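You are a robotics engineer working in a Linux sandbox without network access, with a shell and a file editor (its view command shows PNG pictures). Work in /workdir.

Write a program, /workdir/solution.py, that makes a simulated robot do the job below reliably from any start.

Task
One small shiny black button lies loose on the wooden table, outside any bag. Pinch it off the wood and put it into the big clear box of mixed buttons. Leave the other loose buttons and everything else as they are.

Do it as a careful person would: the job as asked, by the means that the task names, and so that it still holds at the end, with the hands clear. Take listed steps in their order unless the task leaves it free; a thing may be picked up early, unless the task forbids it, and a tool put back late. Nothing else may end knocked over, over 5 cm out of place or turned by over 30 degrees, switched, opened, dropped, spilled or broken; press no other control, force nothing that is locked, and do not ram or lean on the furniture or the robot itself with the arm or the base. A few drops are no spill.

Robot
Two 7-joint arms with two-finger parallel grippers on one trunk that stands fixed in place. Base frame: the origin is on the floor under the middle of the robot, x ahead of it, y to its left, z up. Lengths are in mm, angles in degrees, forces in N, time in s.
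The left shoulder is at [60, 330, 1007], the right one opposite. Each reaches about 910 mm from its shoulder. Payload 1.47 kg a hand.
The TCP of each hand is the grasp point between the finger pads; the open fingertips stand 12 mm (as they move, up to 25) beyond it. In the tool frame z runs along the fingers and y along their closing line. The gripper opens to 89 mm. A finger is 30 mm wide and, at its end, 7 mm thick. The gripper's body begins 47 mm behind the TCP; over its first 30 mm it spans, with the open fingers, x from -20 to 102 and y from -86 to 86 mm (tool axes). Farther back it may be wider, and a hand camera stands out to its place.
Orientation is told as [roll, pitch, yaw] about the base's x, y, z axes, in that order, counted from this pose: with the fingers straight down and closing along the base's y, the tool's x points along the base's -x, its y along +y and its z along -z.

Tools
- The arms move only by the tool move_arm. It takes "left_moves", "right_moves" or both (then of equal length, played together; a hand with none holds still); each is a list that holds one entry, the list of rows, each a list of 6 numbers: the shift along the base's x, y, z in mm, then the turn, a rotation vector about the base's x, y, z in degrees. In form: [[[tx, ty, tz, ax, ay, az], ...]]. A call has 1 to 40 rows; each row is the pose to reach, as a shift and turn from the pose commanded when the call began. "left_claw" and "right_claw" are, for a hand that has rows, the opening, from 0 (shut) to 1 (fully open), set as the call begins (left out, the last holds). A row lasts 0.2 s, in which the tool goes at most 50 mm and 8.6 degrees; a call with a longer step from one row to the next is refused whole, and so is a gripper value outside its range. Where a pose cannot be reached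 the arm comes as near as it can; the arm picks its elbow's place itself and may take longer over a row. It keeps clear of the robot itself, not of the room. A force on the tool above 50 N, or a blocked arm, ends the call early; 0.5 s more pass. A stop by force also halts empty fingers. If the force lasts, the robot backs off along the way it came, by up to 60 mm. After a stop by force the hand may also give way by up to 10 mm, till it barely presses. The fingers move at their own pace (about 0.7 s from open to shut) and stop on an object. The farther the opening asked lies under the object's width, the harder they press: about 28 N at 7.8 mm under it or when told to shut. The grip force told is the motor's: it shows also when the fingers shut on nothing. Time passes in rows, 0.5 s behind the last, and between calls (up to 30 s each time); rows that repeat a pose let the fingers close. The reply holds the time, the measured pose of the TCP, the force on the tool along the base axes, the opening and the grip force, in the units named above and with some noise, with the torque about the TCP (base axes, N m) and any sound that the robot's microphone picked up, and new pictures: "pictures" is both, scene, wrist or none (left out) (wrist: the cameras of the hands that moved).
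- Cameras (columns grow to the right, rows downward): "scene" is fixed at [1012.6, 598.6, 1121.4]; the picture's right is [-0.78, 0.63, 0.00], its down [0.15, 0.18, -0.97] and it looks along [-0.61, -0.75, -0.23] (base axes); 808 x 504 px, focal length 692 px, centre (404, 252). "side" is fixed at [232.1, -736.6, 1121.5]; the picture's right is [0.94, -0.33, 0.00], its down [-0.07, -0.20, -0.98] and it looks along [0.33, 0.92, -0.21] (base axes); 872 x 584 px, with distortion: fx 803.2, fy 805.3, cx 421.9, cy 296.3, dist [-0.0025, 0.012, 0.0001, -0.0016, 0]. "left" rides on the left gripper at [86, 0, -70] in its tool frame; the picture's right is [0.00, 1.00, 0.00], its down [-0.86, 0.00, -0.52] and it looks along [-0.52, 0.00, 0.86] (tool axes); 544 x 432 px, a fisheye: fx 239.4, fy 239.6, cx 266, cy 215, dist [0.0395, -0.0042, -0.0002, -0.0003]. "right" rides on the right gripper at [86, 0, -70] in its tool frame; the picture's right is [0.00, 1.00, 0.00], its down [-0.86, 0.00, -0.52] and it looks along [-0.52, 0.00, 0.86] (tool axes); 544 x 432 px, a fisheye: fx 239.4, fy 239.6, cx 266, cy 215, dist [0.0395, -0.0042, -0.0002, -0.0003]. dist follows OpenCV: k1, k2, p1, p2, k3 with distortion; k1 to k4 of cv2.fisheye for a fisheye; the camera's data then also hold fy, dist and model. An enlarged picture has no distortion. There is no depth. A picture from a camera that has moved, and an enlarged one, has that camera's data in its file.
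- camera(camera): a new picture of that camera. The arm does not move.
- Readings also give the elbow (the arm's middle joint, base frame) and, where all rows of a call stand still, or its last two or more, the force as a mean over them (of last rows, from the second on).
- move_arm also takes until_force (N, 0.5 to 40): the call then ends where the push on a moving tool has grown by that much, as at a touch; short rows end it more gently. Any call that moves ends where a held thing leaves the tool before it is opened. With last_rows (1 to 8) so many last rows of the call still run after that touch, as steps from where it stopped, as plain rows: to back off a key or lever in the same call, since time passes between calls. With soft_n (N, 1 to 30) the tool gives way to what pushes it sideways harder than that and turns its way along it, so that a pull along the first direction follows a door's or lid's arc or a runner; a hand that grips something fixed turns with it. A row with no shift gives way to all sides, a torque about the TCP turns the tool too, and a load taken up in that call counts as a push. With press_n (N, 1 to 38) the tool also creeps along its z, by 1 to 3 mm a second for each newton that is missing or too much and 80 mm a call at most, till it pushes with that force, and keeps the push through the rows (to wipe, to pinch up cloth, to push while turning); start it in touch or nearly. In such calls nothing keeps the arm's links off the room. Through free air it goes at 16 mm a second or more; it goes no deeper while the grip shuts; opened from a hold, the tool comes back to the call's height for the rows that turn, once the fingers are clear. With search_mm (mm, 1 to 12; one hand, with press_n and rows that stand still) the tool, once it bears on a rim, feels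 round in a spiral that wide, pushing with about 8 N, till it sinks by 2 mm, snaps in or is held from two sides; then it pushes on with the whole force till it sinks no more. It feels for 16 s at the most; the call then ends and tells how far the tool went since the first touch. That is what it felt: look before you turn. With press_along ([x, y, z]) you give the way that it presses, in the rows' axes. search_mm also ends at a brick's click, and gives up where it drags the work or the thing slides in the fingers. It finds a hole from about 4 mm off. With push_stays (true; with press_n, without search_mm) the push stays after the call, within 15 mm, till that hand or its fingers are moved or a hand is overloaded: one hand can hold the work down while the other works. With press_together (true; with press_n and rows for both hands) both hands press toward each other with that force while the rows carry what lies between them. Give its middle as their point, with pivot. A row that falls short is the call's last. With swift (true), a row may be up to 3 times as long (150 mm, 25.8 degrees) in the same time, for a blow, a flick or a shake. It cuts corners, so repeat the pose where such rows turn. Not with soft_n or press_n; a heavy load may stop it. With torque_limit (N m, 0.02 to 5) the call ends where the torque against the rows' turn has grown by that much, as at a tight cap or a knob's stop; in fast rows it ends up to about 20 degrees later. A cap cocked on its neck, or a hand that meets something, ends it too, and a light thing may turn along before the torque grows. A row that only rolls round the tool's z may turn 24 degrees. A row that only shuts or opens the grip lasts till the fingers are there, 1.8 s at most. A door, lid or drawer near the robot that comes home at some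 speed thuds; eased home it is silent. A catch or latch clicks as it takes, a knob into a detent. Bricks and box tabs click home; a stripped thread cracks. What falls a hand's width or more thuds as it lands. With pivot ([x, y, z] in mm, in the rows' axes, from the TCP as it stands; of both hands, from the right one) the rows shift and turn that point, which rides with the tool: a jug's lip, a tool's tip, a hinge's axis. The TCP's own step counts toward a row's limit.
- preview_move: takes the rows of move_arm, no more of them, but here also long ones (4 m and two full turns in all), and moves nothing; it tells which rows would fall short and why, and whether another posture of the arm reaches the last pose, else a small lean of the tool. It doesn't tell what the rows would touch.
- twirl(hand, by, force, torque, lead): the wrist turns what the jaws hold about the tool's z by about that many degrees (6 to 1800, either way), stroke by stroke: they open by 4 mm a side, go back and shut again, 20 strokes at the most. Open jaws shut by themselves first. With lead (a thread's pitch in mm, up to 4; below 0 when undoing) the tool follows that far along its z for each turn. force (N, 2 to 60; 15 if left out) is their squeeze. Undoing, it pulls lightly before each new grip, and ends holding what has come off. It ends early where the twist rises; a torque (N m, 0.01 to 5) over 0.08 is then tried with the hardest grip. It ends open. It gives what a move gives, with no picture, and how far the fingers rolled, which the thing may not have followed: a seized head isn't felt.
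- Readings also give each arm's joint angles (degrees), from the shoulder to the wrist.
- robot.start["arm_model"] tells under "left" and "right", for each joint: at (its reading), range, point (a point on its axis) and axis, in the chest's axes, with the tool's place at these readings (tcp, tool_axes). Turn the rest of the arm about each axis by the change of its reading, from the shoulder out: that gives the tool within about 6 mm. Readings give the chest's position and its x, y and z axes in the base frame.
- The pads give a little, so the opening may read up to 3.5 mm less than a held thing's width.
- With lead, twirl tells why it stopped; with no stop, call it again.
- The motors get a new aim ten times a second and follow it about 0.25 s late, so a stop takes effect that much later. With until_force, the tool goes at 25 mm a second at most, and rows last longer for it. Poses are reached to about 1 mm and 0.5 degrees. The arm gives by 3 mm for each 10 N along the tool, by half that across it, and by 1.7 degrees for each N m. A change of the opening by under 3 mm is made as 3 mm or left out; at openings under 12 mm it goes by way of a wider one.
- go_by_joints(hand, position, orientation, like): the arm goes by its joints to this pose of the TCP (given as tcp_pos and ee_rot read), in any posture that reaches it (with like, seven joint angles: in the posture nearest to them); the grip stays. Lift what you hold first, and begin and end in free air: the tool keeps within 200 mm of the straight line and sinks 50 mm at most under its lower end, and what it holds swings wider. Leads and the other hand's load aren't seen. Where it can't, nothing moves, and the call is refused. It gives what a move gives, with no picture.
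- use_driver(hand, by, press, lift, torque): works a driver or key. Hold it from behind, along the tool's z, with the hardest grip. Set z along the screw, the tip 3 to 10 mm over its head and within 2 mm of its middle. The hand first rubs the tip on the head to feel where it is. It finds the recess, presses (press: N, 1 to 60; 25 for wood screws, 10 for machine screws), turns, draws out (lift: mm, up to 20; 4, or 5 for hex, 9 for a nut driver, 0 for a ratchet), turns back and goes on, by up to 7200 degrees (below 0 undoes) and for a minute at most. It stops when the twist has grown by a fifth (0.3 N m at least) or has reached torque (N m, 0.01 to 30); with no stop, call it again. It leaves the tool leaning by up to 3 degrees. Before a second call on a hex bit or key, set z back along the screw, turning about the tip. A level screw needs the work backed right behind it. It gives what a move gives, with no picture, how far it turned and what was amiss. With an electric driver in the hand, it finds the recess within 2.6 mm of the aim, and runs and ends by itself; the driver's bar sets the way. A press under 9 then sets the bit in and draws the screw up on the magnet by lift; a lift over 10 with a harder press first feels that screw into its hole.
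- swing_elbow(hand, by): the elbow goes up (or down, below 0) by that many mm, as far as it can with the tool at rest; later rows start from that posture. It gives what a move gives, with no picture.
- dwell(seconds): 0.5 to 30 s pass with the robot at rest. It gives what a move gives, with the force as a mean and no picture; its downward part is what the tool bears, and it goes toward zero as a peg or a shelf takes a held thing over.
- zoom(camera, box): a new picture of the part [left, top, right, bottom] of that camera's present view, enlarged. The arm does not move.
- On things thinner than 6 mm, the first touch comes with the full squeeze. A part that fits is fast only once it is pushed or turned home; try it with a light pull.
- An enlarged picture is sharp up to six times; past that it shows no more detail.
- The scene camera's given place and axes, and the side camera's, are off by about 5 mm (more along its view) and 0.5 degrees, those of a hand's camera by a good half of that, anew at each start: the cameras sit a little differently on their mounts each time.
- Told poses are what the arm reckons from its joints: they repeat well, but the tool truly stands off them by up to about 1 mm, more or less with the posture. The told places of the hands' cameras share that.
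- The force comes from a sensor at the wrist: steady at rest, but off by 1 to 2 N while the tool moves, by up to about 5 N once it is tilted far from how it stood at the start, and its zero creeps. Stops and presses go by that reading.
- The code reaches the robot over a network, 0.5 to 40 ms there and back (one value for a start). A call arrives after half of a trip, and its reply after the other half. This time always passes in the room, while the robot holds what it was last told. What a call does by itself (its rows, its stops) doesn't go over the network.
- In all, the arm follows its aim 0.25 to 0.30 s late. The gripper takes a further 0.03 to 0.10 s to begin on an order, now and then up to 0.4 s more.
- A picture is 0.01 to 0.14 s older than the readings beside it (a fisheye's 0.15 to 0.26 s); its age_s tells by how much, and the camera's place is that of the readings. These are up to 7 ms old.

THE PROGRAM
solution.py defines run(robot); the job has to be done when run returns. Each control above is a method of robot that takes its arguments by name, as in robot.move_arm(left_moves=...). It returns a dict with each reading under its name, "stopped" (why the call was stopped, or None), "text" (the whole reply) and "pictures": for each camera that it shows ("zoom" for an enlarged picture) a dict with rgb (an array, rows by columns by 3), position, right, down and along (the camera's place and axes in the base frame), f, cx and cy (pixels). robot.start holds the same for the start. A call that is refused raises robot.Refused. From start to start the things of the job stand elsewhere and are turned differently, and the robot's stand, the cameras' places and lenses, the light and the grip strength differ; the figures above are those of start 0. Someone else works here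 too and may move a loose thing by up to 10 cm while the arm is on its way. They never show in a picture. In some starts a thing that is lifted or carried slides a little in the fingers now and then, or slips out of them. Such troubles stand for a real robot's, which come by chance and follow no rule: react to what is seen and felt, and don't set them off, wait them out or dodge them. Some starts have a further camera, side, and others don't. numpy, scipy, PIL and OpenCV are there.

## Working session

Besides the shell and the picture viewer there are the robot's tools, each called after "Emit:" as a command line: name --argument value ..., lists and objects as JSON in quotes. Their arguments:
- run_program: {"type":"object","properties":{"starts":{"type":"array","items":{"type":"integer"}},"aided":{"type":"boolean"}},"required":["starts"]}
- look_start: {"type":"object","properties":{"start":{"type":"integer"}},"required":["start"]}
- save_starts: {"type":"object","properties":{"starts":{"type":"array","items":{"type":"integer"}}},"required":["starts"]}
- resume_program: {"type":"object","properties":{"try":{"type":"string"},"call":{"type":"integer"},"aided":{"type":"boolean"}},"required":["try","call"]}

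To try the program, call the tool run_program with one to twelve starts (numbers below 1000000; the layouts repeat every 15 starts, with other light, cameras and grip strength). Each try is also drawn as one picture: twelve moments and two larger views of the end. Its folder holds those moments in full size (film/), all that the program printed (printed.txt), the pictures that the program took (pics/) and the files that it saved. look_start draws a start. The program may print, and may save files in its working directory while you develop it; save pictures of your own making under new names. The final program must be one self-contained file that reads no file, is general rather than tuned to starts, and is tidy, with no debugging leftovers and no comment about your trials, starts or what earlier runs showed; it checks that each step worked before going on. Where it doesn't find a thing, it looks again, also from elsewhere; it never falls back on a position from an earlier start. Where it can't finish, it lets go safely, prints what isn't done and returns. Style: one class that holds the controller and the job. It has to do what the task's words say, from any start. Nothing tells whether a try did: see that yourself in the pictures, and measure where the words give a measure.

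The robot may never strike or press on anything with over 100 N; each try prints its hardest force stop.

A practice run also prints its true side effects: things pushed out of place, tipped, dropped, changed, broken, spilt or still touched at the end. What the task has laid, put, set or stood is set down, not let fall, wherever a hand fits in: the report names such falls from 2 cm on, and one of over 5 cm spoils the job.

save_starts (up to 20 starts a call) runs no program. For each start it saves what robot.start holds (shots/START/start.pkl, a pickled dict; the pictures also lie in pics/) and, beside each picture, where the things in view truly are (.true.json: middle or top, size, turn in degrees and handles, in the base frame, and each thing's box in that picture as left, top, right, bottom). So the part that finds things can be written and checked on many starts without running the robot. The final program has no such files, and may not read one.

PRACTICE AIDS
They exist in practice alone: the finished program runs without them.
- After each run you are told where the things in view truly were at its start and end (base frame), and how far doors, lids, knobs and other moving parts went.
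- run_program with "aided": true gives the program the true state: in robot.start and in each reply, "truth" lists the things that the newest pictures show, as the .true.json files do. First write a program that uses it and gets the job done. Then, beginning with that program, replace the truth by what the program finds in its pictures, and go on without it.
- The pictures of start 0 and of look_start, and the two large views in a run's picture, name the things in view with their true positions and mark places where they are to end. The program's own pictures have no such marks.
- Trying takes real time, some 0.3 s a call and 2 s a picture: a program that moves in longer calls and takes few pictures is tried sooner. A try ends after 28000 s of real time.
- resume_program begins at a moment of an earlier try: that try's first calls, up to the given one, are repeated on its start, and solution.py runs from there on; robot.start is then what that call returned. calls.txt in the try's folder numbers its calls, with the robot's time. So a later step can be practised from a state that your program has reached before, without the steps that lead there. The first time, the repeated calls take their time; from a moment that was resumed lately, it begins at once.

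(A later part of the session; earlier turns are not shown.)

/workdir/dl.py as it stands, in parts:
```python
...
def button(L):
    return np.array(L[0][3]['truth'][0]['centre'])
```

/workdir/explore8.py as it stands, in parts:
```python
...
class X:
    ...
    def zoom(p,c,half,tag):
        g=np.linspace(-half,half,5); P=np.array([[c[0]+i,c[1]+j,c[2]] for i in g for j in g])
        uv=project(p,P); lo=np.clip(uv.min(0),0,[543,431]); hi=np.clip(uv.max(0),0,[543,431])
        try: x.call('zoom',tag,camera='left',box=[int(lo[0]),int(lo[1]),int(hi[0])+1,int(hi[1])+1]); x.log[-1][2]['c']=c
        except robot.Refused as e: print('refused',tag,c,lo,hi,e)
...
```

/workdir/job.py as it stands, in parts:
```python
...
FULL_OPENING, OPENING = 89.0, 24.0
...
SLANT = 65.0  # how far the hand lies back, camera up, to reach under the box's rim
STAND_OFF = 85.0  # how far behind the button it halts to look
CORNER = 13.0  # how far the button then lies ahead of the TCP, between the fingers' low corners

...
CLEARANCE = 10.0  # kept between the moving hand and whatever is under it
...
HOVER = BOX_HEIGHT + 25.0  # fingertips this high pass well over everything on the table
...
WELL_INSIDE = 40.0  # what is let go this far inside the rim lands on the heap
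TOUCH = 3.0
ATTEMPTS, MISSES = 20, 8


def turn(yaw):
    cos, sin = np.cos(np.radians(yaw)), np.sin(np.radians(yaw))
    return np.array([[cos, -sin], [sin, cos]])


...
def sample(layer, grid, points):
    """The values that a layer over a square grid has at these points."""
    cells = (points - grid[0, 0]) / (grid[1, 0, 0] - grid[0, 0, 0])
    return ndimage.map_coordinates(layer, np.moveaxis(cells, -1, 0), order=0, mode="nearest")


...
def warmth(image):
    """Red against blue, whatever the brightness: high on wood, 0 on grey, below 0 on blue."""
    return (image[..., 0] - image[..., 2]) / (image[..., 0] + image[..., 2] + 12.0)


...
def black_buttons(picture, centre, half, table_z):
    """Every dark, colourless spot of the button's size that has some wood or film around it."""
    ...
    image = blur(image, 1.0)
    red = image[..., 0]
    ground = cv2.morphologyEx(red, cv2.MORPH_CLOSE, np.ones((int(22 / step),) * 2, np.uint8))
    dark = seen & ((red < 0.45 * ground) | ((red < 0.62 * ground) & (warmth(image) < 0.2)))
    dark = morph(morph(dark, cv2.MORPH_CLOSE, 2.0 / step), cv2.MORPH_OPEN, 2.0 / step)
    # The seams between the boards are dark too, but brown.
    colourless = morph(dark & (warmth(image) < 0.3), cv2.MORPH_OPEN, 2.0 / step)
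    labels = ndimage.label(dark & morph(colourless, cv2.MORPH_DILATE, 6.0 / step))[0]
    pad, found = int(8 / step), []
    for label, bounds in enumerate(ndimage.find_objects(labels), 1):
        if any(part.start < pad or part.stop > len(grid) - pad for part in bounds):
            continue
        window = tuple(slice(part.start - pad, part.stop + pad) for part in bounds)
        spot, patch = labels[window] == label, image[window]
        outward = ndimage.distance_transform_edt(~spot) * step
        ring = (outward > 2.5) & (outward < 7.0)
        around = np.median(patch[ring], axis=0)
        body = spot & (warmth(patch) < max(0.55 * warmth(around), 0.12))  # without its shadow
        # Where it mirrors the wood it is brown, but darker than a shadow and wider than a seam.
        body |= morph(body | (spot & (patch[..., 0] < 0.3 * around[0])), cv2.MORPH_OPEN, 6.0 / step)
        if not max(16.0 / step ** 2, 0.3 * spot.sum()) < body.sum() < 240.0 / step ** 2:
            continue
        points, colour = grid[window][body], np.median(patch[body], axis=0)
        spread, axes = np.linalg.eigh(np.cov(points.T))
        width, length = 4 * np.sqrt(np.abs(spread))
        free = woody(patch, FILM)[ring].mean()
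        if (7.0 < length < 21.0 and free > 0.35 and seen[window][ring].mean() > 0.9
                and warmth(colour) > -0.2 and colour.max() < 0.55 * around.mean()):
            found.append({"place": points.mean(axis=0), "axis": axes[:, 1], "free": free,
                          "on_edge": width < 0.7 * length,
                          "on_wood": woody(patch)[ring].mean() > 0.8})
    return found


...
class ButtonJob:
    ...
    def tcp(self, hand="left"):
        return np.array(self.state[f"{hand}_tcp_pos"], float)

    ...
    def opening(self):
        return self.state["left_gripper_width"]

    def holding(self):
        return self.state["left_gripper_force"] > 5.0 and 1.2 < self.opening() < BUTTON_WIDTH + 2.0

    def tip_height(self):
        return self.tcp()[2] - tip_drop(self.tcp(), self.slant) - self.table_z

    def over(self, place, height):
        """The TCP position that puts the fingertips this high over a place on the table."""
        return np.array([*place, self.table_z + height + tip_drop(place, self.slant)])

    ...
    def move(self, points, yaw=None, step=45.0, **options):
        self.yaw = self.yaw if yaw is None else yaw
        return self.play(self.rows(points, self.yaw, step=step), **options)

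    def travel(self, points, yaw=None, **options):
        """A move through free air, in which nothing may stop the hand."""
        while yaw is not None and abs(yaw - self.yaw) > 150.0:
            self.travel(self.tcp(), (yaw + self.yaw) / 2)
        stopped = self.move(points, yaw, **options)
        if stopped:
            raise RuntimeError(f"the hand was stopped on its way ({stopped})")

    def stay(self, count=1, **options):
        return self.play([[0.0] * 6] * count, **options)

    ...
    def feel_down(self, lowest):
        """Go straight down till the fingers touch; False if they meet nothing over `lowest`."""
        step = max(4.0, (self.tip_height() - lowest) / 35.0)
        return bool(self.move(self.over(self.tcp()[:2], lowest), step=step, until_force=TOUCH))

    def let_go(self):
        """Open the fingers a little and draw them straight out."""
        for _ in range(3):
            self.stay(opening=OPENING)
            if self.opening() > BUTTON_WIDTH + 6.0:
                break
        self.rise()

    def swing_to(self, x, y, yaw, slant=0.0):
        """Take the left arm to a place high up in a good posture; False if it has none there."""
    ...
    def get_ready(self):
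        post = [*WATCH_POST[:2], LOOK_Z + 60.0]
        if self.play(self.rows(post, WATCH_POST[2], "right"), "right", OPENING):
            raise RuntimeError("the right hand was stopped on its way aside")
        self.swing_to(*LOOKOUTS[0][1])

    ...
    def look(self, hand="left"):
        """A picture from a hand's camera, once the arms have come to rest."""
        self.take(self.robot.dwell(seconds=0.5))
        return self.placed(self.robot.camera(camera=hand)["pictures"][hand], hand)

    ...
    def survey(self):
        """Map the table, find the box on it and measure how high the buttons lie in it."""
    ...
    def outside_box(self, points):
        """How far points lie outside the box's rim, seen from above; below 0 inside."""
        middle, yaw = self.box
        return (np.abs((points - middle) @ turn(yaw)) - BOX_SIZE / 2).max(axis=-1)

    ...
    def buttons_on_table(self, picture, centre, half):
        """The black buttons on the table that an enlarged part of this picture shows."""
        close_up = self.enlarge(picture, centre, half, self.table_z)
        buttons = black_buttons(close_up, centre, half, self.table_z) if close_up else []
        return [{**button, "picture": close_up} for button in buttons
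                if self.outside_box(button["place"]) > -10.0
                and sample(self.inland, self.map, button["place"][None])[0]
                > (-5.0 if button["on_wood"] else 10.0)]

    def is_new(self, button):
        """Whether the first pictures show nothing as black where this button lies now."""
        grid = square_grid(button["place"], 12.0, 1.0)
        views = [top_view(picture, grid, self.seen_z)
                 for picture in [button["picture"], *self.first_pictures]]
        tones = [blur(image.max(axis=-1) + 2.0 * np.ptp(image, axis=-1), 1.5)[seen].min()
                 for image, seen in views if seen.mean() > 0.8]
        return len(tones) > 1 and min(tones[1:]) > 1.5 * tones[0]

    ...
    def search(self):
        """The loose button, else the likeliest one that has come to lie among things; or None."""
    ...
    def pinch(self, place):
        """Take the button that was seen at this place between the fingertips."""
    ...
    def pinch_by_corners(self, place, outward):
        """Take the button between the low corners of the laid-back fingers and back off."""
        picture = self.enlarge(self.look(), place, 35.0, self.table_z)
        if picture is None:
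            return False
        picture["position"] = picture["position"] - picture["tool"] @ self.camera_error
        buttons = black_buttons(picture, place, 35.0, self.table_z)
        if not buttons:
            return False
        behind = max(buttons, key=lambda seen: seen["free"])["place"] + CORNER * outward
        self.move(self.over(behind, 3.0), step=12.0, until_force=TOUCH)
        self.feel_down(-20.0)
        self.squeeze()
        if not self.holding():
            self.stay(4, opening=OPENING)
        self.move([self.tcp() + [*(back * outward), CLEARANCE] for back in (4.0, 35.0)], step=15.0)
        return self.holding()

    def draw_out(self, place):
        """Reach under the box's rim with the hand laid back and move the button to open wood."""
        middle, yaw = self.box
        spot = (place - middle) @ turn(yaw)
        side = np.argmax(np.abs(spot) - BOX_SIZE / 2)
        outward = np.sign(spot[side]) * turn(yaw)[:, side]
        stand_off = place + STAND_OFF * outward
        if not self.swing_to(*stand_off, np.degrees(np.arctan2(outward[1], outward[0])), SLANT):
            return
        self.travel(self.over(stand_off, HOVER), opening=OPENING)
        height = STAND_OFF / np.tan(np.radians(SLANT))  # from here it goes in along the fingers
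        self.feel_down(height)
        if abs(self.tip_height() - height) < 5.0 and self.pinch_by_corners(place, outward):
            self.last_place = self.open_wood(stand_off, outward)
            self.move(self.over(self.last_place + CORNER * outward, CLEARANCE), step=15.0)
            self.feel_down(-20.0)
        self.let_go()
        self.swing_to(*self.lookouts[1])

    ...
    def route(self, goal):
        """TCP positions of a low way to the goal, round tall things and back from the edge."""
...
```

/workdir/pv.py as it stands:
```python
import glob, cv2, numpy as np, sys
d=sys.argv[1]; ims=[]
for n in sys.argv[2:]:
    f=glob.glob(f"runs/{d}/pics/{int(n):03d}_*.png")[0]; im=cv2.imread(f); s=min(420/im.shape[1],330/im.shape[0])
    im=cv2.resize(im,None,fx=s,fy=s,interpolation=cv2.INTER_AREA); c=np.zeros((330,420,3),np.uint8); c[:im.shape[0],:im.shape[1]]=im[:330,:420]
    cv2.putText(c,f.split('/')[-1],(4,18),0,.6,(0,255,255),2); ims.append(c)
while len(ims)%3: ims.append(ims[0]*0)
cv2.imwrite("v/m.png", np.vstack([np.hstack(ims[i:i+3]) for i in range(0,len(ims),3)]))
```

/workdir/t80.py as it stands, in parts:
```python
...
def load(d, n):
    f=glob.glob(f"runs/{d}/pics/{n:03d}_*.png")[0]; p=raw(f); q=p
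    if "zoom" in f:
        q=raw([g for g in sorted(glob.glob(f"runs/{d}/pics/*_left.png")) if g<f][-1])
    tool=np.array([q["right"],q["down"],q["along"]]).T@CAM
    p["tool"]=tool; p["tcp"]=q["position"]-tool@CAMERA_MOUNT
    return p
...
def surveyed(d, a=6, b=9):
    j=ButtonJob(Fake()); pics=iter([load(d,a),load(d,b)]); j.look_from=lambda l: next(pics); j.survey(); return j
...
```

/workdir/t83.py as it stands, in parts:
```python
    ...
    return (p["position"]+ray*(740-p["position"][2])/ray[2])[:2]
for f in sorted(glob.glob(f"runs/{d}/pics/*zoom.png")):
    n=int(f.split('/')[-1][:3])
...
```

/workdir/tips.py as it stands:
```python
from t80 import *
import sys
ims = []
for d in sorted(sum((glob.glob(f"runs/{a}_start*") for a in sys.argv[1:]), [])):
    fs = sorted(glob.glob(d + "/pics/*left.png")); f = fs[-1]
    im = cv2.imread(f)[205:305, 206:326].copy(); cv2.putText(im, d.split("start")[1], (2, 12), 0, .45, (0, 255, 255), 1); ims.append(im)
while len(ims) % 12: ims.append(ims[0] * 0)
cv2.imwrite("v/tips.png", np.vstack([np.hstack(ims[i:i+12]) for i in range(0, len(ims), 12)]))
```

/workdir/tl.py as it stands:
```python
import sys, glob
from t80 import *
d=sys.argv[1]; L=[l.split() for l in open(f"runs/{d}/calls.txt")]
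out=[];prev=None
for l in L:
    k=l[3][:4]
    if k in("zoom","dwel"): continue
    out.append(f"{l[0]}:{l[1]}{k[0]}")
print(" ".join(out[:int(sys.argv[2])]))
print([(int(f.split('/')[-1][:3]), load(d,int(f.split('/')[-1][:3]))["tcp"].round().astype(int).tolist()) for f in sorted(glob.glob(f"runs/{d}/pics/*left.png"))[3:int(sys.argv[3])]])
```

```bash
cd /workdir; python3 tips.py 101; python3 tl.py 101_start288 150 42
```

```text
1:3.7m 2:5.6g 3:7.6m 5:8.6c 6:10.6m 8:11.7c 10:18.1c 12:20.6m 14:21.6c 16:22.9m 17:28.9m 19:30.0c 21:31.1m 22:32.8m 24:33.9c 26:34.8m 27:36.5m 29:37.6c 30:41.8m 31:42.8m 32:43.6m 34:44.6c 40:46.7m 42:47.8c 50:49.7m 52:50.8c 54:54.8g 55:56.1m 56:59.9m 58:61.0c 60:61.8m 61:63.2m 62:65.3m 63:69.5g 65:70.5c 67:73.0m 69:74.1c 71:74.9m 73:76.0c 75:77.8m 77:78.9c 79:83.1m 80:87.1m 81:89.3m 82:90.1m 83:91.1m 85:92.2c 87:93.8m 88:98.4g 89:99.7m 90:103.5m 92:104.6c 94:108.5m 95:110.1m 96:110.9m 97:112.7m 98:114.2m 99:115.6m 100:116.4m 101:117.9m 102:119.5m 103:123.8g 105:124.9c 107:127.4m 109:128.4c 111:130.1m 113:131.1c 115:133.0m 117:134.1c 119:138.4m 120:142.3m 121:144.5m 122:145.3m 123:146.3m 125:147.4c 127:148.8m 128:152.7g 129:154.0m 130:157.8m 132:158.9c 134:162.7m 135:164.3m 136:165.1m 137:166.9m 138:168.7m 139:170.0m 140:170.8m 141:172.5m 142:173.9m 143:177.7g 145:178.8c 147:181.3m 149:182.3c 151:184.0m 153:185.0c 155:186.9m 157:187.9c 159:192.0m 160:196.6m 161:198.7m 162:199.5m 163:200.5m 165:201.6c 167:203.0m 168:206.6g 169:207.9m 170:211.7m 172:212.8c 174:216.8m 175:218.4m 176:219.1m 177:220.9m 178:222.7m 179:224.1m 180:224.8m 181:226.4m 182:228.6m 183:233.2g 185:234.2c 193:236.1m 195:237.2c 203:239.3m 205:240.4c 213:244.2m 215:245.2c 224:248.0m 226:249.1c 235:251.9m 237:253.0c 245:255.6m 247:256.7c 254:260.6m 256:261.7c 263:264.2m 265:265.3c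 269:268.2m 271:269.3c 273:270.9m 275:272.0c 277:273.9m 279:274.9c 281:279.6m 282:284.0m 283:286.2m 284:287.0m 285:288.0m 287:289.1c 289:290.7m 290:295.1g 291:296.5m
[(13, [531, 149, 1039]), (17, [502, 231, 867]), (23, [443, 172, 766]), (28, [438, 176, 766]), (40, [606, 27, 868]), (49, [650, 129, 1041]), (59, [530, 150, 1040]), (67, [533, 104, 808]), (76, [530, 148, 1041]), (80, [654, 107, 870]), (85, [653, 64, 869]), (89, [612, 105, 867]), (99, [585, 53, 868]), (108, [526, 107, 809]), (124, [530, 149, 1040]), (128, [656, 101, 869]), (133, [656, 59, 868]), (137, [613, 98, 869]), (147, [588, 48, 868]), (155, [528, 101, 808]), (170, [531, 149, 1041]), (175, [655, 98, 869]), (179, [656, 57, 868]), (183, [613, 96, 869]), (192, [588, 48, 869]), (200, [527, 100, 808]), (215, [530, 149, 1041]), (225, [650, 130, 1040]), (235, [530, 149, 1041]), (246, [700, 329, 1042]), (257, [601, 389, 1040]), (268, [400, 300, 1041]), (279, [399, 180, 1041]), (288, [620, -1, 1041]), (297, [500, -2, 1040]), (304, [677, 50, 871]), (308, [654, 17, 868]), (312, [641, 72, 869]), (321, [588, 44, 869])]
```

View /workdir/v/tips.png

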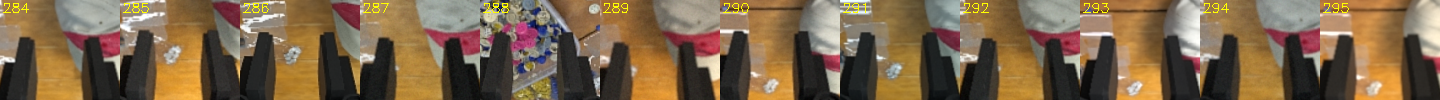

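```bash
cd /workdir; python3 pv.py 101_start288 60 67 68 109 156 201
```

```text
(no output)
```

View /workdir/v/m.png

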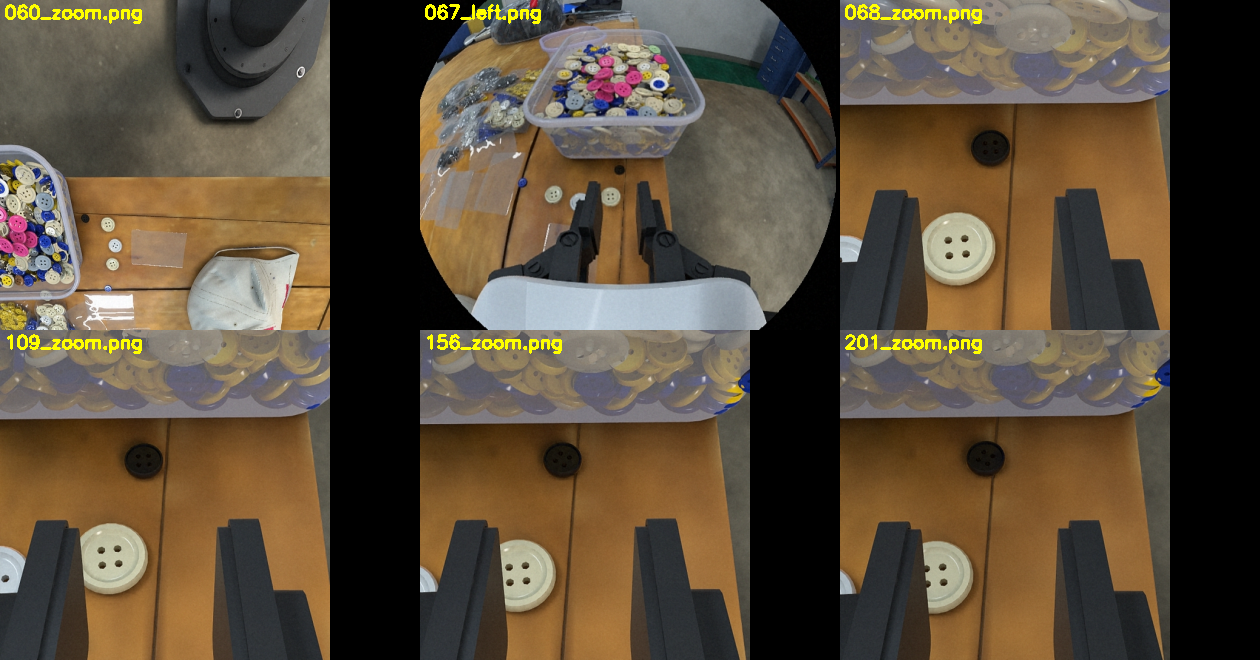

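```bash
cd /workdir; cat > t84.py <<'E'
from t80 import *
d="101_start288"; fs=sorted(glob.glob(f"runs/{d}/pics/*left.png")); j=surveyed(d,int(fs[1].split('/')[-1][:3]),int(fs[2].split('/')[-1][:3])); print(j.box)
def centre(p):
    h,w=p["rgb"].shape[:2]; ray=p["along"]+p["right"]*(w/2-p["cx"])/p["f"]+p["down"]*(h/2-p["cy"])/p["f"]
    return (p["position"]+ray*(740-p["position"][2])/ray[2])[:2]
for n in (60,68,77,109,125,156,171,201):
    p=load(d,n); c=centre(p)
    for half in (35,130):
        bs=black_buttons(p,c,half,740.)
        print(n, half, c.round(), [(b["place"].round().tolist(), round(float(b["free"]),2), bool(b["on_wood"]), round(j.outside_box(b["place"]))) for b in bs if j.outside_box(b["place"])>-30], end="; ")
    print()
E
python3 t84.py; cat exp15.py | cut -c1-260
```

```text
[array([689., -41.]), -44]
60 35 [462.  82.] []; 60 130 [462.  82.] []; 
68 35 [588.  51.] []; 68 130 [588.  51.] []; 
77 35 [461.  80.] []; 77 130 [461.  80.] []; 
109 35 [582.  53.] [([594.0, 51.0], 1.0, True, 1)]; 109 130 [582.  53.] [([594.0, 51.0], 1.0, True, 1)]; 
125 35 [460.  80.] []; 125 130 [460.  80.] []; 
156 35 [583.  47.] [([596.0, 44.0], 0.99, True, -5)]; 156 130 [583.  47.] [([596.0, 44.0], 0.99, True, -5)]; 
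171 35 [462.  81.] []; 171 130 [462.  81.] []; 
201 35 [583.  46.] [([596.0, 42.0], 1.0, True, -6)]; 201 130 [583.  46.] [([596.0, 42.0], 1.0, True, -6)]; 

class Y(ButtonJob):
    def take(self, reply):
        ButtonJob.take(self, reply)
        b = [t for t in reply.get("truth") or [] if t["name"] == "small button" and t["size"][0] == 12.0]
        if b: self.b = np.array(b[0]["centre"], float); self.bt = b[0]["tilt"]
        b = [t for t in reply.get("truth") or [] if t["name"] == "button box"]
        if b: self.tb = np.array(b[0]["centre"][:2], float)
        import sys
        fr = sys._getframe(1); names = []
        while fr and fr.f_code.co_name != "go": names.append(fr.f_code.co_name); fr = fr.f_back
        if hasattr(self, "b") and hasattr(self, "tb") and reply.get("left_joint angles"):
            cap = [t["centre"][:2] for t in reply.get("truth") or [] if "cap" in t["name"]]
            print("/".join(n for n in names[::-1] if n not in ("play", "move")), (reply.get("stopped") or "")[30:60], ((self.tcp()[:2] - self.tb) @ turn(-44)).round(), round(self.tcp()[2] - 740), np.round(reply["left_ee_rot"]), reply["left_gripper_width"], sel
        if self.slant and reply.get("left_joint angles"): self.J.append(reply["left_joint angles"] + [reply["left_elbow"][2]])
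    def loc(self): return ",".join(f"{v:.0f}" for v in [*((self.b[:2] - self.tb) @ turn(-44)), self.b[2] - 740])
    def lay(self, goal):
        """test fixture: put the button at a box-local place with the laid-back hand"""
        out = -turn(-44)[:, 0]; place = self.b[:2].copy(); g = self.tb + turn(-44) @ goal
        assert self.swing_to(*(place + 85 * out), 136.0, SLANT)
        for _ in range(3):
            place = self.b[:2].copy(); self.travel(self.over(place + 85 * out, HOVER), opening=OPENING); self.travel(self.over(place + 85 * out, 40))
            if self.pinch_by_corners(self.b[:2].copy(), out):
                self.move([self.over(g + 40 * out, CLEARANCE), self.over(g + 20 * out, 5)], step=20.); self.move(self.over(g + CORNER * out, 2), step=5.0, until_force=TOUCH); self.feel_down(-20); self.stay(4, opening=OPENING)
                self.move([self.tcp() + [*(4 * out), 10], self.over(g + 85 * out, 40)], step=15.0); break
        self.let_go(); self.swing_to(*self.lookouts[1]); self.look(); self.stay()
    def go(self, goals):
        self.J = []; self.get_ready(); self.survey()
        for _ in range(4):
            ok = self.pinch(self.search())
            if ok: self.move(self.route(self.tb + turn(-44) @ [-200, -18])); ok = self.holding(); self.feel_down(-20)
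            self.let_go()
            if ok: break
        self.look(); self.stay(); t0 = self.tb.copy()
        for goal in goals:
            self.lay(goal); print(self.loc(), end=" ")
            for _ in range(2):
                b = self.search()
                if not b: print("unseen"); break
                print(f"d={self.outside_box(b['place']):.0f}", end=" "); self.draw_out(b["place"]); self.look(); self.stay(); print(">", self.loc(), end=" ")
                if self.outside_box(self.b[:2]) > 40: break
            print(";", end=" ")
            if self.outside_box(self.b[:2]) < 40: break
        J = np.array(self.J); print("\n", J.min(0).round(), J.max(0).round(), self.tb - t0)
        self.move([300.0, 620.0, 1150.0], 150.0)
```

```bash
cd /workdir; cat > t85.py <<'E'
from t80 import *
import inspect
src=inspect.getsource(job.black_buttons).replace("        if not max(16.0","        print(grid[window][spot].mean(0).round(), spot.sum()*.16, body.sum()*.16, around.round(), np.median(patch[spot],axis=0).round(), warmth(np.median(patch[spot],axis=0)).round(2), warmth(around).round(2))\n        if not max(16.0").replace("        if (7.0 < length","        print('  ', length, width, free, seen[window][ring].mean(), colour)\n        if (7.0 < length").replace("    pad, found","    cv2.imwrite('v/m.png', np.hstack([cv2.resize(x.astype(np.uint8),(300,300)) for x in (image[...,::-1]*2, np.dstack([dark*255,colourless*255,(labels>0)*255]))]))\n    pad, found")
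exec(src)
p=load("101_start288",68); print(black_buttons(p,np.array([590.,51.]),35,740.))
E
python3 t85.py
```

```text
[594.  51.] 130.72 102.08 [109.  72.  32.] [23. 20. 14.] 0.17 0.5
   11.909000294070625 10.930790965545528 1.0 0.8451127819548873 [21.961693 19.397852 14.166191]
[]
```

```bash
cd /workdir; python3 - <<'E'
s=open("job.py").read()
def rep(a,b):
    global s
    assert s.count(a)==1,(s.count(a),a); s=s.replace(a,b)
rep('''STAND_OFF = 85.0  # how far behind the button it halts to look
''','''STAND_OFF, STAND_HEIGHT = 100.0, 35.0  # where it halts to look: behind the button, over the table
''')
rep('''        height = STAND_OFF / np.tan(np.radians(SLANT))  # from here it goes in along the fingers
        self.feel_down(height)
        if abs(self.tip_height() - height) < 5.0 and self.pinch_by_corners(place, outward):
''','''        self.feel_down(STAND_HEIGHT)
        if abs(self.tip_height() - STAND_HEIGHT) < 5.0 and self.pinch_by_corners(place, outward):
''')
rep('''        self.move(self.over(behind, 3.0), step=12.0, until_force=TOUCH)
''','''        self.move(self.over(behind, 3.0), step=12.0, until_force=NUDGE)
''')
rep('''TOUCH = 3.0
''','''TOUCH = 3.0
NUDGE = 12.0  # enough to ease the box aside by the few mm that a button at its foot needs
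''')
open("job.py","w").write(s)
E
cat > exp32.py <<'E'

class Y(ButtonJob):
    def take(self, reply):
        ButtonJob.take(self, reply)
        b = [t for t in reply.get("truth") or [] if t["name"] == "small button" and t["size"][0] == 12.0]
        if b: self.b = np.array(b[0]["centre"], float)
        b = [t for t in reply.get("truth") or [] if t["name"] == "button box"]
        if b: self.tb = np.array(b[0]["centre"][:2], float)
    def squeeze(self):
        if self.slant and self.testing: self.note += f" [e{(self.b[:2] - self.tcp()[:2]) @ turn(-44)[:, 0]:.0f} f{np.linalg.norm(self.state['left_contact_force'][:2]):.0f}"
        ButtonJob.squeeze(self)
        if self.slant and self.testing: self.note += f" w{self.opening():.0f}]"
    def loc(self): return ",".join(f"{v:.0f}" for v in [*((self.b[:2] - self.tb) @ turn(-44)), self.b[2] - 740])
    def lay(self, goal):
        out = -turn(-44)[:, 0]; place = self.b[:2].copy(); g = self.tb + turn(-44) @ [-140, goal[1]]
        assert self.swing_to(*(place + 100 * out), 136.0, SLANT)
        for _ in range(3):
            place = self.b[:2].copy(); self.travel(self.over(place + 100 * out, HOVER), opening=OPENING); self.travel(self.over(place + 100 * out, 35))
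            if self.pinch_by_corners(self.b[:2].copy(), out):
                self.move([self.over(g + 40 * out, CLEARANCE), self.over(g + 20 * out, 5)], step=20.); self.move(self.over(g + CORNER * out, 2), step=5.0, until_force=TOUCH); self.feel_down(-20); self.stay(4, opening=OPENING)
                self.move([self.tcp() + [0, 0, 8], self.tcp() + [*(14 * out), 8]], step=15.0); self.stay(4, opening=0.0); self.feel_down(-20); z = self.tcp()[2] + 1.5
                self.move([*(self.tb + turn(-44) @ goal + 23.0 * out), z], step=3.0, until_force=TOUCH)
                self.move([self.tcp() + [*(4 * out), 10], self.over(g + 85 * out, 40)], step=15.0); break
        self.let_go(); self.swing_to(*self.lookouts[1]); self.look(); self.stay()
    def go(self, goals):
        self.note = ""; self.testing = False; self.get_ready(); self.survey()
        for _ in range(4):
            ok = self.pinch(self.search()["place"])
            if ok: self.move(self.route(self.tb + turn(-44) @ [-200, -18])); ok = self.holding(); self.feel_down(-20)
            self.let_go()
            if ok: break
        self.look(); self.stay()
        for goal in goals:
            self.testing = False; self.lay(goal); self.note += "\n " + self.loc(); t0 = self.tb.copy(); self.testing = True
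            for _ in range(2):
                b = self.search()
                if not b: self.note += " unseen"; break
                self.note += f" d={self.outside_box(b['place']):.0f}"; self.draw_out(b["place"]); self.look(); self.stay(); self.note += " > " + self.loc()
                if self.outside_box(self.b[:2]) > 40: break
            self.note += f" box{np.linalg.norm(self.tb - t0):.0f}"
            if self.outside_box(self.b[:2]) < 40 or self.b[2] < 700: break
def run(robot):
    rng = np.random.default_rng(); j = Y(robot)
    try: j.go([np.array([u, rng.uniform(-22, 5)]) for u in (-127, -122)])
    except Exception as e: j.note += repr(e)
    print(j.note); j.swing_to(300.0, 620.0, 150.0)
E
cat job.py exp32.py > solution.py
```

```text
(no output)
```

Emit:
run_program --starts '[1161,1162,1163,1164]' --aided true

```text
start 1161: the program ran to its end; ended at 197 s after 146 calls; force stops 0; side effects: none; picture: runs/102_start1161/film.png
truly, at the start (base frame, mm): small button middle [641.0, 251.0, 741.0], turned 159.0 degrees; button box middle [687.0, -35.0, 779.0], turned -44.0 degrees; baseball cap middle [542.0, 352.0, 768.0]; zip bag middle [546.0, 160.0, 740.0]; large button middle [590.0, 107.0, 742.0], turned 12.0 degrees; large button middle [616.0, 122.0, 742.0], turned -28.0 degrees; large button middle [573.0, 79.0, 742.0], turned 52.0 degrees; small button middle [656.0, 144.0, 741.0], turned 79.0 degrees; zip bag middle [685.0, 169.0, 741.0]; zip bag middle [716.0, 244.0, 741.0]; zip bag middle [716.0, 227.0, 740.0]; zip bag middle [748.0, 271.0, 742.0]
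truly, at the end (base frame, mm): small button middle [514.0, 60.0, 741.0], turned 124.0 degrees; button box middle [697.0, -44.0, 779.0], turned -44.0 degrees

 -141,-4,1 d=6 [e12 f0 w12] > -235,-27,1 box0
 -125,-12,1 d=-9 [e11 f2 w0] > -204,-52,1 box13

start 1162: the program ran to its end; ended at 190 s after 138 calls; force stops 0; side effects: none; picture: runs/102_start1162/film.png
truly, at the start (base frame, mm): small button middle [407.0, 207.0, 741.0], turned -171.0 degrees; button box middle [722.0, -70.0, 779.0], turned -44.0 degrees; baseball cap middle [577.0, 317.0, 768.0]
truly, at the end (base frame, mm): small button middle [533.0, 70.0, 741.0], turned -157.0 degrees; button box middle [722.0, -70.0, 779.0], turned -44.0 degrees

 -139,2,1 d=4 [e13 f0 w12] > -238,-30,1 box0
 -137,-12,1 d=2 [e13 f1 w12] > -233,-31,1 box0

start 1163: the program ran to its end; ended at 115 s after 91 calls; force stops 0; side effects: none; picture: runs/102_start1163/film.png
truly, at the start (base frame, mm): small button middle [450.0, 275.0, 741.0], turned -94.0 degrees; button box middle [722.0, 0.0, 779.0], turned -44.0 degrees; baseball cap middle [577.0, 387.0, 768.0]; zip bag middle [581.0, 195.0, 740.0]; large button middle [608.0, 114.0, 742.0], turned 52.0 degrees; large button middle [625.0, 142.0, 742.0], turned 12.0 degrees; large button middle [652.0, 158.0, 742.0], turned -28.0 degrees; small button middle [692.0, 179.0, 741.0], turned 79.0 degrees
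truly, at the end (base frame, mm): small button middle [615.0, 74.0, 741.0], turned -93.0 degrees; button box middle [722.0, 0.0, 779.0], turned -44.0 degrees; baseball cap middle [577.0, 387.0, 768.0]

 -128,-21,1 d=-5 > -128,-21,1 d=-5 > -128,-21,1 box0

start 1164: the program ran to its end; ended at 197 s after 144 calls; force stops 0; side effects: none; picture: runs/102_start1164/film.png
truly, at the start (base frame, mm): small button middle [421.0, 159.0, 741.0], turned 60.0 degrees; button box middle [722.0, -71.0, 779.0], turned -44.0 degrees; large button middle [608.0, 43.0, 742.0], turned 52.0 degrees; baseball cap middle [578.0, 316.0, 768.0]; large button middle [625.0, 71.0, 742.0], turned 12.0 degrees; zip bag middle [581.0, 124.0, 740.0]; large button middle [652.0, 87.0, 742.0], turned -28.0 degrees
truly, at the end (base frame, mm): small button middle [536.0, 75.0, 741.0], turned 58.0 degrees; button box middle [723.0, -71.0, 779.0], turned -44.0 degrees

 -141,2,1 d=9 [e13 f1 w12] > -237,-23,1 box0
 -142,2,1 d=8 [e13 f1 w12] > -236,-25,1 box0
```

```bash
cd /workdir; cp job_v16.py solution.py; tail -32 runs/102_start1163/calls.txt | grep -v zoom | awk '{printf "%s:%s%s ",$1,$2,substr($4,1,1)}'; ls runs/102_start1163/pics | grep png | tail -8 | tr '\n' ' '; echo; tail -24 runs/102_start1161/calls.txt | grep -v zoom | awk '{printf "%s:%s%s ",$1,$2,substr($4,1,1)}';  ls runs/102_start1161/pics | grep png | tail -6 | tr '\n' ' '
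```

```text
60:79.0c 62:81.6g 63:82.9m 64:86.8m 65:87.8d 66:87.8c 68:88.6m 69:89.9m 70:91.3m 71:93.8g 72:94.8d 73:94.8c 74:95.5m 75:96.5d 76:96.5c 78:99.0g 79:100.4m 80:104.3m 81:105.3d 82:105.3c 84:106.1m 85:107.4m 86:108.7m 87:111.2g 88:112.2d 89:112.2c 90:113.0m 91:115.3g 079_left.png 080_zoom.png 087_left.png 090_left.png 091_zoom.png 098_left.png 099_zoom.png 106_left.png 
123:161.4m 124:162.4d 125:162.4c 127:166.2g 128:168.4m 129:172.5m 130:173.5d 131:173.6c 133:177.8m 134:178.9m 135:179.7m 136:181.2m 137:183.3m 138:185.5m 139:186.2m 140:188.0m 141:189.3m 142:193.2g 143:194.2d 144:194.2c 145:195.0m 146:196.6g 146_left.png 149_left.png 150_zoom.png 156_left.png 157_zoom.png 171_left.png 
```

```bash
cd /workdir; sed -i 's/^p=load.*/import sys; p=load(sys.argv[1],int(sys.argv[2])); print(black_buttons(p,np.array([float(v) for v in sys.argv[3:5]]),35,740.))/' t85.py; python3 t85.py 102_start1163 99 612 76; python3 pv.py 102_start1163 98 99 106
```

```text
[617.  71.] 132.48 114.72 [129.  89.  41.] [17. 19. 28.] -0.19 0.48
   12.731652278720361 11.49224328078848 1.0 1.0 [16.88989  18.973467 29.462627]
[]
```

View /workdir/v/m.png

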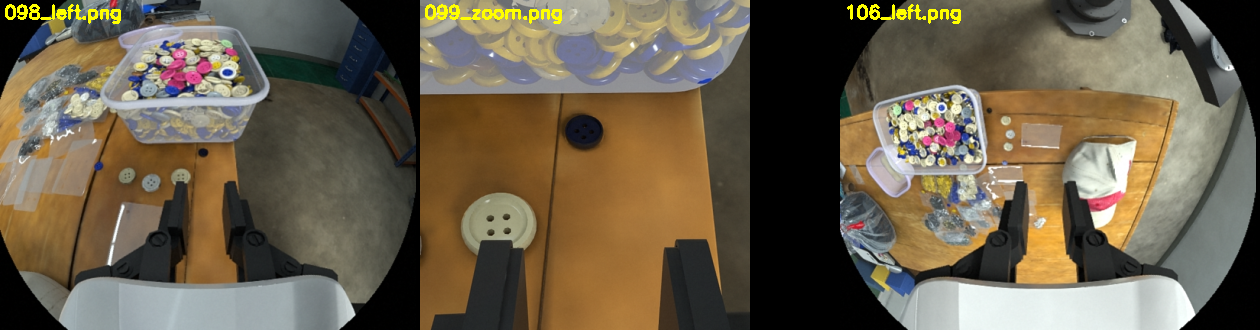

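```bash
cd /workdir; cat > t86.py <<'E'
from t80 import *
import inspect, multiprocessing as mp
src=inspect.getsource(job.black_buttons).replace("warmth(colour) > -0.2 and ","").replace('"free": free,','"free": free, "w": float(warmth(colour)),')
exec(src)
def centre(p):
    h,w=p["rgb"].shape[:2]; ray=p["along"]+p["right"]*(w/2-p["cx"])/p["f"]+p["down"]*(h/2-p["cy"])/p["f"]
    return (p["position"]+ray*(740-p["position"][2])/ray[2])[:2]
def one(d):
    cv2.setNumThreads(1); d=d[5:]; out=[]
    for f in sorted(glob.glob(f"runs/{d}/pics/*zoom.png"))[:14]:
        p=load(d,int(f.split('/')[-1][:3]))
        for b in black_buttons(p,centre(p),130,740.):
            if b["free"]>0.7 and not b["on_edge"]: out.append((round(b["w"],2), d, f[-12:-9], b["place"].round().astype(int).tolist()))
    return out
with mp.Pool(6) as P: R=sum(P.map(one, sorted(sum((glob.glob(f"runs/{a}_start*") for a in ("061","073","088","095","100","101")),[]))),[])
w=np.array([r[0] for r in R]); print(np.histogram(w,np.arange(-0.8,0.41,0.05))[0])
print([r for r in sorted(R) if -0.42<r[0]<-0.1][:25])
E
timeout 550 python3 t86.py
```

```text
[ 0  0  0  0  0  0  0  0  0  0  0  0  0  0 15 62 64 18  1  0  0  0  0  0]
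[]
```

```bash
cd /workdir; sed -i 's/warmth(colour) > -0.2 and/warmth(colour) > -0.35 and/' job.py; grep -n "warmth(colour)" job.py; python3 - <<'E'
s=open("exp32.py").read()
s=s.replace("z = self.tcp()[2] + 1.5","z = self.tcp()[2] + 0.6").replace("z], step=3.0, until_force=TOUCH)","z], step=3.0, until_force=6.0)").replace("(-127, -122)","(-128, -125, -123)")
open("exp32.py","w").write(s)
E
cat job.py exp32.py > solution.py
```

```text
277:                and warmth(colour) > -0.35 and colour.max() < 0.55 * around.mean()):
```

Emit:
run_program --starts '[1165,1166,1167,1168,1169,1170]' --aided true

```text
start 1165: the program ran to its end; ended at 186 s after 198 calls; force stops 0; side effects: none; picture: runs/103_start1165/film.png
truly, at the start (base frame, mm): small button middle [428.0, 274.0, 741.0], turned 79.0 degrees; button box middle [722.0, 0.0, 779.0], turned -44.0 degrees; large button middle [608.0, 114.0, 742.0], turned 52.0 degrees; large button middle [625.0, 142.0, 742.0], turned 12.0 degrees; zip bag middle [581.0, 195.0, 740.0]; baseball cap middle [577.0, 387.0, 768.0]; large button middle [652.0, 158.0, 742.0], turned -28.0 degrees
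truly, at the end (base frame, mm): small button middle [624.0, 68.0, 741.0], turned 83.0 degrees; button box middle [728.0, -5.0, 779.0], turned -44.0 degrees; baseball cap middle [577.0, 387.0, 768.0]

 -128,-14,1 d=-6 [e11 f1 w12] > -235,-26,1 box8
 -126,-20,1 unseen box0

start 1166: the program ran to its end; ended at 312 s after 228 calls; force stops 0; side effects: none; picture: runs/103_start1166/film.png
truly, at the start (base frame, mm): small button middle [455.0, 189.0, 741.0], turned 50.0 degrees; button box middle [722.0, -71.0, 779.0], turned -44.0 degrees; baseball cap middle [578.0, 316.0, 768.0]; zip bag middle [581.0, 124.0, 740.0]; large button middle [625.0, 71.0, 742.0], turned 12.0 degrees; large button middle [608.0, 43.0, 742.0], turned 52.0 degrees; large button middle [652.0, 87.0, 742.0], turned -28.0 degrees; small button middle [692.0, 108.0, 741.0], turned 79.0 degrees
truly, at the end (base frame, mm): small button middle [489.0, 114.0, 741.0], turned 145.0 degrees; button box middle [730.0, -78.0, 779.0], turned -44.0 degrees

 -140,1,1 d=8 [e13 f1 w12] > -232,-28,1 box0
 -125,-18,1 d=-8 [e13 f1 w0] > -136,-17,1 d=-7 [e13 f0 w12] > -239,-28,1 box11
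 -207,-11,1 d=64 [e14 f0 w12] > -307,-29,1 box0

start 1167: the program ran to its end; ended at 265 s after 254 calls; force stops 0; side effects: none; picture: runs/103_start1167/film.png
truly, at the start (base frame, mm): small button middle [538.0, 53.0, 741.0], turned -79.0 degrees; button box middle [722.0, -70.0, 779.0], turned -44.0 degrees; large button middle [608.0, 44.0, 742.0], turned 52.0 degrees; large button middle [625.0, 71.0, 742.0], turned 12.0 degrees; large button middle [652.0, 87.0, 742.0], turned -28.0 degrees; zip bag middle [581.0, 124.0, 740.0]; baseball cap middle [577.0, 317.0, 768.0]
truly, at the end (base frame, mm): small button middle [625.0, 7.0, 741.0], turned -83.0 degrees; button box middle [722.0, -70.0, 779.0], turned -44.0 degrees

 -141,-4,1 d=5 [e12 f1 w12] > -244,-24,1 box0
 -137,-10,1 d=0 [e12 f0 w12] > -235,-24,1 box0
 -123,-12,1 unseen box0

start 1168: the program ran to its end; ended at 270 s after 258 calls; force stops 0; side effects: none; picture: runs/103_start1168/film.png
truly, at the start (base frame, mm): small button middle [401.0, 169.0, 741.0], turned -130.0 degrees; button box middle [687.0, -106.0, 779.0], turned -44.0 degrees; large button middle [573.0, 8.0, 742.0], turned 52.0 degrees; baseball cap middle [542.0, 281.0, 768.0]; large button middle [590.0, 36.0, 742.0], turned 12.0 degrees; zip bag middle [546.0, 89.0, 740.0]; large button middle [616.0, 51.0, 742.0], turned -28.0 degrees
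truly, at the end (base frame, mm): small button middle [603.0, -25.0, 741.0], turned -126.0 degrees; button box middle [693.0, -111.0, 779.0], turned -43.0 degrees

 -139,2,1 d=3 [e14 f2 w12] > -241,-18,1 box0
 -126,-12,1 d=-9 [e15 f2 w12] > -234,-16,1 box8
 -124,-1,1 unseen box0

start 1169: the program ran to its end; ended at 289 s after 279 calls; force stops 0; side effects: none; picture: runs/103_start1169/film.png
truly, at the start (base frame, mm): small button middle [421.0, 186.0, 741.0], turned -65.0 degrees; button box middle [722.0, -70.0, 779.0], turned -44.0 degrees; baseball cap middle [577.0, 317.0, 768.0]; zip bag middle [581.0, 124.0, 740.0]; large button middle [608.0, 44.0, 742.0], turned 52.0 degrees
truly, at the end (base frame, mm): small button middle [633.0, 1.0, 741.0], turned -65.0 degrees; button box middle [730.0, -78.0, 779.0], turned -44.0 degrees

 -141,5,1 d=7 [e11 f1 w12] > -249,-20,1 box0
 -125,-18,1 d=-9 [e12 f1 w0] > -138,-20,1 d=-7 [e12 f1 w12] > -244,-28,1 box11
 -125,-11,1 unseen box0

start 1170: the program ran to its end; ended at 290 s after 274 calls; force stops 0; side effects: none; picture: runs/103_start1170/film.png
truly, at the start (base frame, mm): small button middle [443.0, 164.0, 741.0], turned 13.0 degrees; button box middle [652.0, -70.0, 779.0], turned -44.0 degrees; baseball cap middle [507.0, 317.0, 768.0]; zip bag middle [511.0, 124.0, 740.0]; large button middle [554.0, 71.0, 742.0], turned 12.0 degrees; large button middle [581.0, 87.0, 742.0], turned -28.0 degrees; large button middle [538.0, 44.0, 742.0], turned 52.0 degrees; small button middle [621.0, 109.0, 741.0], turned 79.0 degrees; zip bag middle [649.0, 133.0, 741.0]; zip bag middle [681.0, 209.0, 741.0]; zip bag middle [681.0, 191.0, 740.0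]; zip bag middle [713.0, 235.0, 742.0]; zip bag middle [705.0, 124.0, 743.0]; bag of a few white buttons middle [732.0, 285.0, 743.0], turned -45.0 degrees
truly, at the end (base frame, mm): small button middle [558.0, -2.0, 741.0], turned -69.0 degrees; button box middle [658.0, -77.0, 779.0], turned -44.0 degrees

 -129,-19,1 d=-5 [e14 f0 w4] > -238,-27,6 box6
 -132,1,1 d=-8 [e15 f2 w0] > -134,-2,1 d=-8 [e14 f0 w12] > -232,-25,1 box3
 -124,-16,1 unseen box0
```

```bash
cd /workdir; cp job_v16.py solution.py; cat > t87.py <<'E'
from t80 import *
import multiprocessing as mp, sys
def centre(p):
    h,w=p["rgb"].shape[:2]; ray=p["along"]+p["right"]*(w/2-p["cx"])/p["f"]+p["down"]*(h/2-p["cy"])/p["f"]
    return (p["position"]+ray*(740-p["position"][2])/ray[2])[:2]
def one(d):
    cv2.setNumThreads(1); d=d[5:]; out=[]; num=lambda f:int(f.split('/')[-1][:3])
    fs=sorted(glob.glob(f"runs/{d}/pics/*left.png")); j=surveyed(d,num(fs[1]),num(fs[2]))
    zs=sorted(glob.glob(f"runs/{d}/pics/*zoom.png"))
    for f in (zs[-62:] if d[:3]=="103" else zs[:70]):
        p=load(d,num(f))
        if j.outside_box(centre(p))>170: continue
        for b in black_buttons(p,centre(p),150,j.table_z):
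            o=j.outside_box(b["place"])
            if -30<o<=-10 and (b["free"]>0.6): out.append((num(f), round(o), round(float(b["free"]),2), int(b["on_wood"]), int(b["on_edge"])))
    return d,out
with mp.Pool(6) as P:
    for d,o in P.map(one, sorted(sum((glob.glob(f"runs/{a}_start*") for a in ("103","088","095","101")),[]))):
        if o or d[:3]=="103": print(d,o[:7])
E
timeout 570 python3 t87.py
```

```text
095_start281 [(83, -12, 0.63, 0, 1)]
101_start288 [(219, -12, 1.0, 1, 0), (236, -12, 1.0, 1, 0), (238, -13, 1.0, 1, 0)]
103_start1165 [(142, -14, 1.0, 1, 0), (162, -14, 1.0, 1, 0), (184, -15, 0.99, 1, 0), (188, -15, 1.0, 1, 0), (196, -17, 1.0, 1, 0), (204, -16, 1.0, 1, 0), (220, -12, 0.91, 1, 0)]
103_start1166 []
103_start1167 [(202, -11, 0.94, 1, 0), (203, -24, 0.7, 0, 1), (211, -12, 0.7, 0, 0), (222, -25, 0.7, 0, 1), (225, -10, 0.93, 1, 0), (272, -13, 0.62, 0, 0), (282, -12, 0.91, 1, 0)]
103_start1168 [(212, -20, 0.74, 0, 0), (227, -19, 0.92, 1, 0), (269, -17, 0.94, 1, 0), (270, -17, 0.95, 1, 0), (275, -21, 0.63, 0, 0), (287, -19, 0.89, 1, 0)]
103_start1169 [(229, -18, 0.97, 1, 0), (236, -19, 0.82, 0, 0), (252, -18, 0.95, 1, 0), (298, -19, 0.66, 0, 0), (308, -17, 0.9, 1, 0)]
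103_start1170 [(223, -19, 0.89, 1, 0), (240, -19, 0.92, 1, 0), (241, -19, 0.88, 1, 0), (285, -14, 0.93, 1, 0), (305, -20, 0.85, 1, 0)]
```

```bash
cd /workdir; python3 - <<'E'
s=open("job.py").read()
i=s.index('        return [{**button, "picture": close_up} for button in buttons'); k=s.index("    def is_new(self")
s=s[:i]+'''        return [{**button, "picture": close_up} for button in buttons if self.is_on_table(button)]

    def is_on_table(self, button):
        """Whether it is neither in the box nor past the edge; wood around it earns some leeway."""
        leeway = 15.0 if button["on_wood"] else 0.0
        return (self.outside_box(button["place"]) > -10.0 - leeway
                and sample(self.inland, self.map, button["place"][None])[0] > 10.0 - leeway)

'''+s[k:]
open("job.py","w").write(s)
E
cp job.py job_v17.py; cp job.py solution.py; awk 'length>100' job.py; python3 -c "import job"; diff job_v16.py job.py
```

```text
32c32
< STAND_OFF = 85.0  # how far behind the button it halts to look
---
> STAND_OFF, STAND_HEIGHT = 100.0, 35.0  # where it halts to look: behind the button, over the table
59a60
> NUDGE = 12.0  # enough to ease the box aside by the few mm that a button at its foot needs
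276c277
<                 and warmth(colour) > -0.2 and colour.max() < 0.55 * around.mean()):
---
>                 and warmth(colour) > -0.35 and colour.max() < 0.55 * around.mean()):
540,543c541,547
<         return [{**button, "picture": close_up} for button in buttons
<                 if self.outside_box(button["place"]) > -10.0
<                 and sample(self.inland, self.map, button["place"][None])[0]
<                 > (-5.0 if button["on_wood"] else 10.0)]
---
>         return [{**button, "picture": close_up} for button in buttons if self.is_on_table(button)]
> 
>     def is_on_table(self, button):
>         """Whether it is neither in the box nor past the edge; wood around it earns some leeway."""
>         leeway = 15.0 if button["on_wood"] else 0.0
>         return (self.outside_box(button["place"]) > -10.0 - leeway
>                 and sample(self.inland, self.map, button["place"][None])[0] > 10.0 - leeway)
724c728
<         self.move(self.over(behind, 3.0), step=12.0, until_force=TOUCH)
---
>         self.move(self.over(behind, 3.0), step=12.0, until_force=NUDGE)
742,744c746,747
<         height = STAND_OFF / np.tan(np.radians(SLANT))  # from here it goes in along the fingers
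<         self.feel_down(height)
<         if abs(self.tip_height() - height) < 5.0 and self.pinch_by_corners(place, outward):
---
>         self.feel_down(STAND_HEIGHT)
>         if abs(self.tip_height() - STAND_HEIGHT) < 5.0 and self.pinch_by_corners(place, outward):
```

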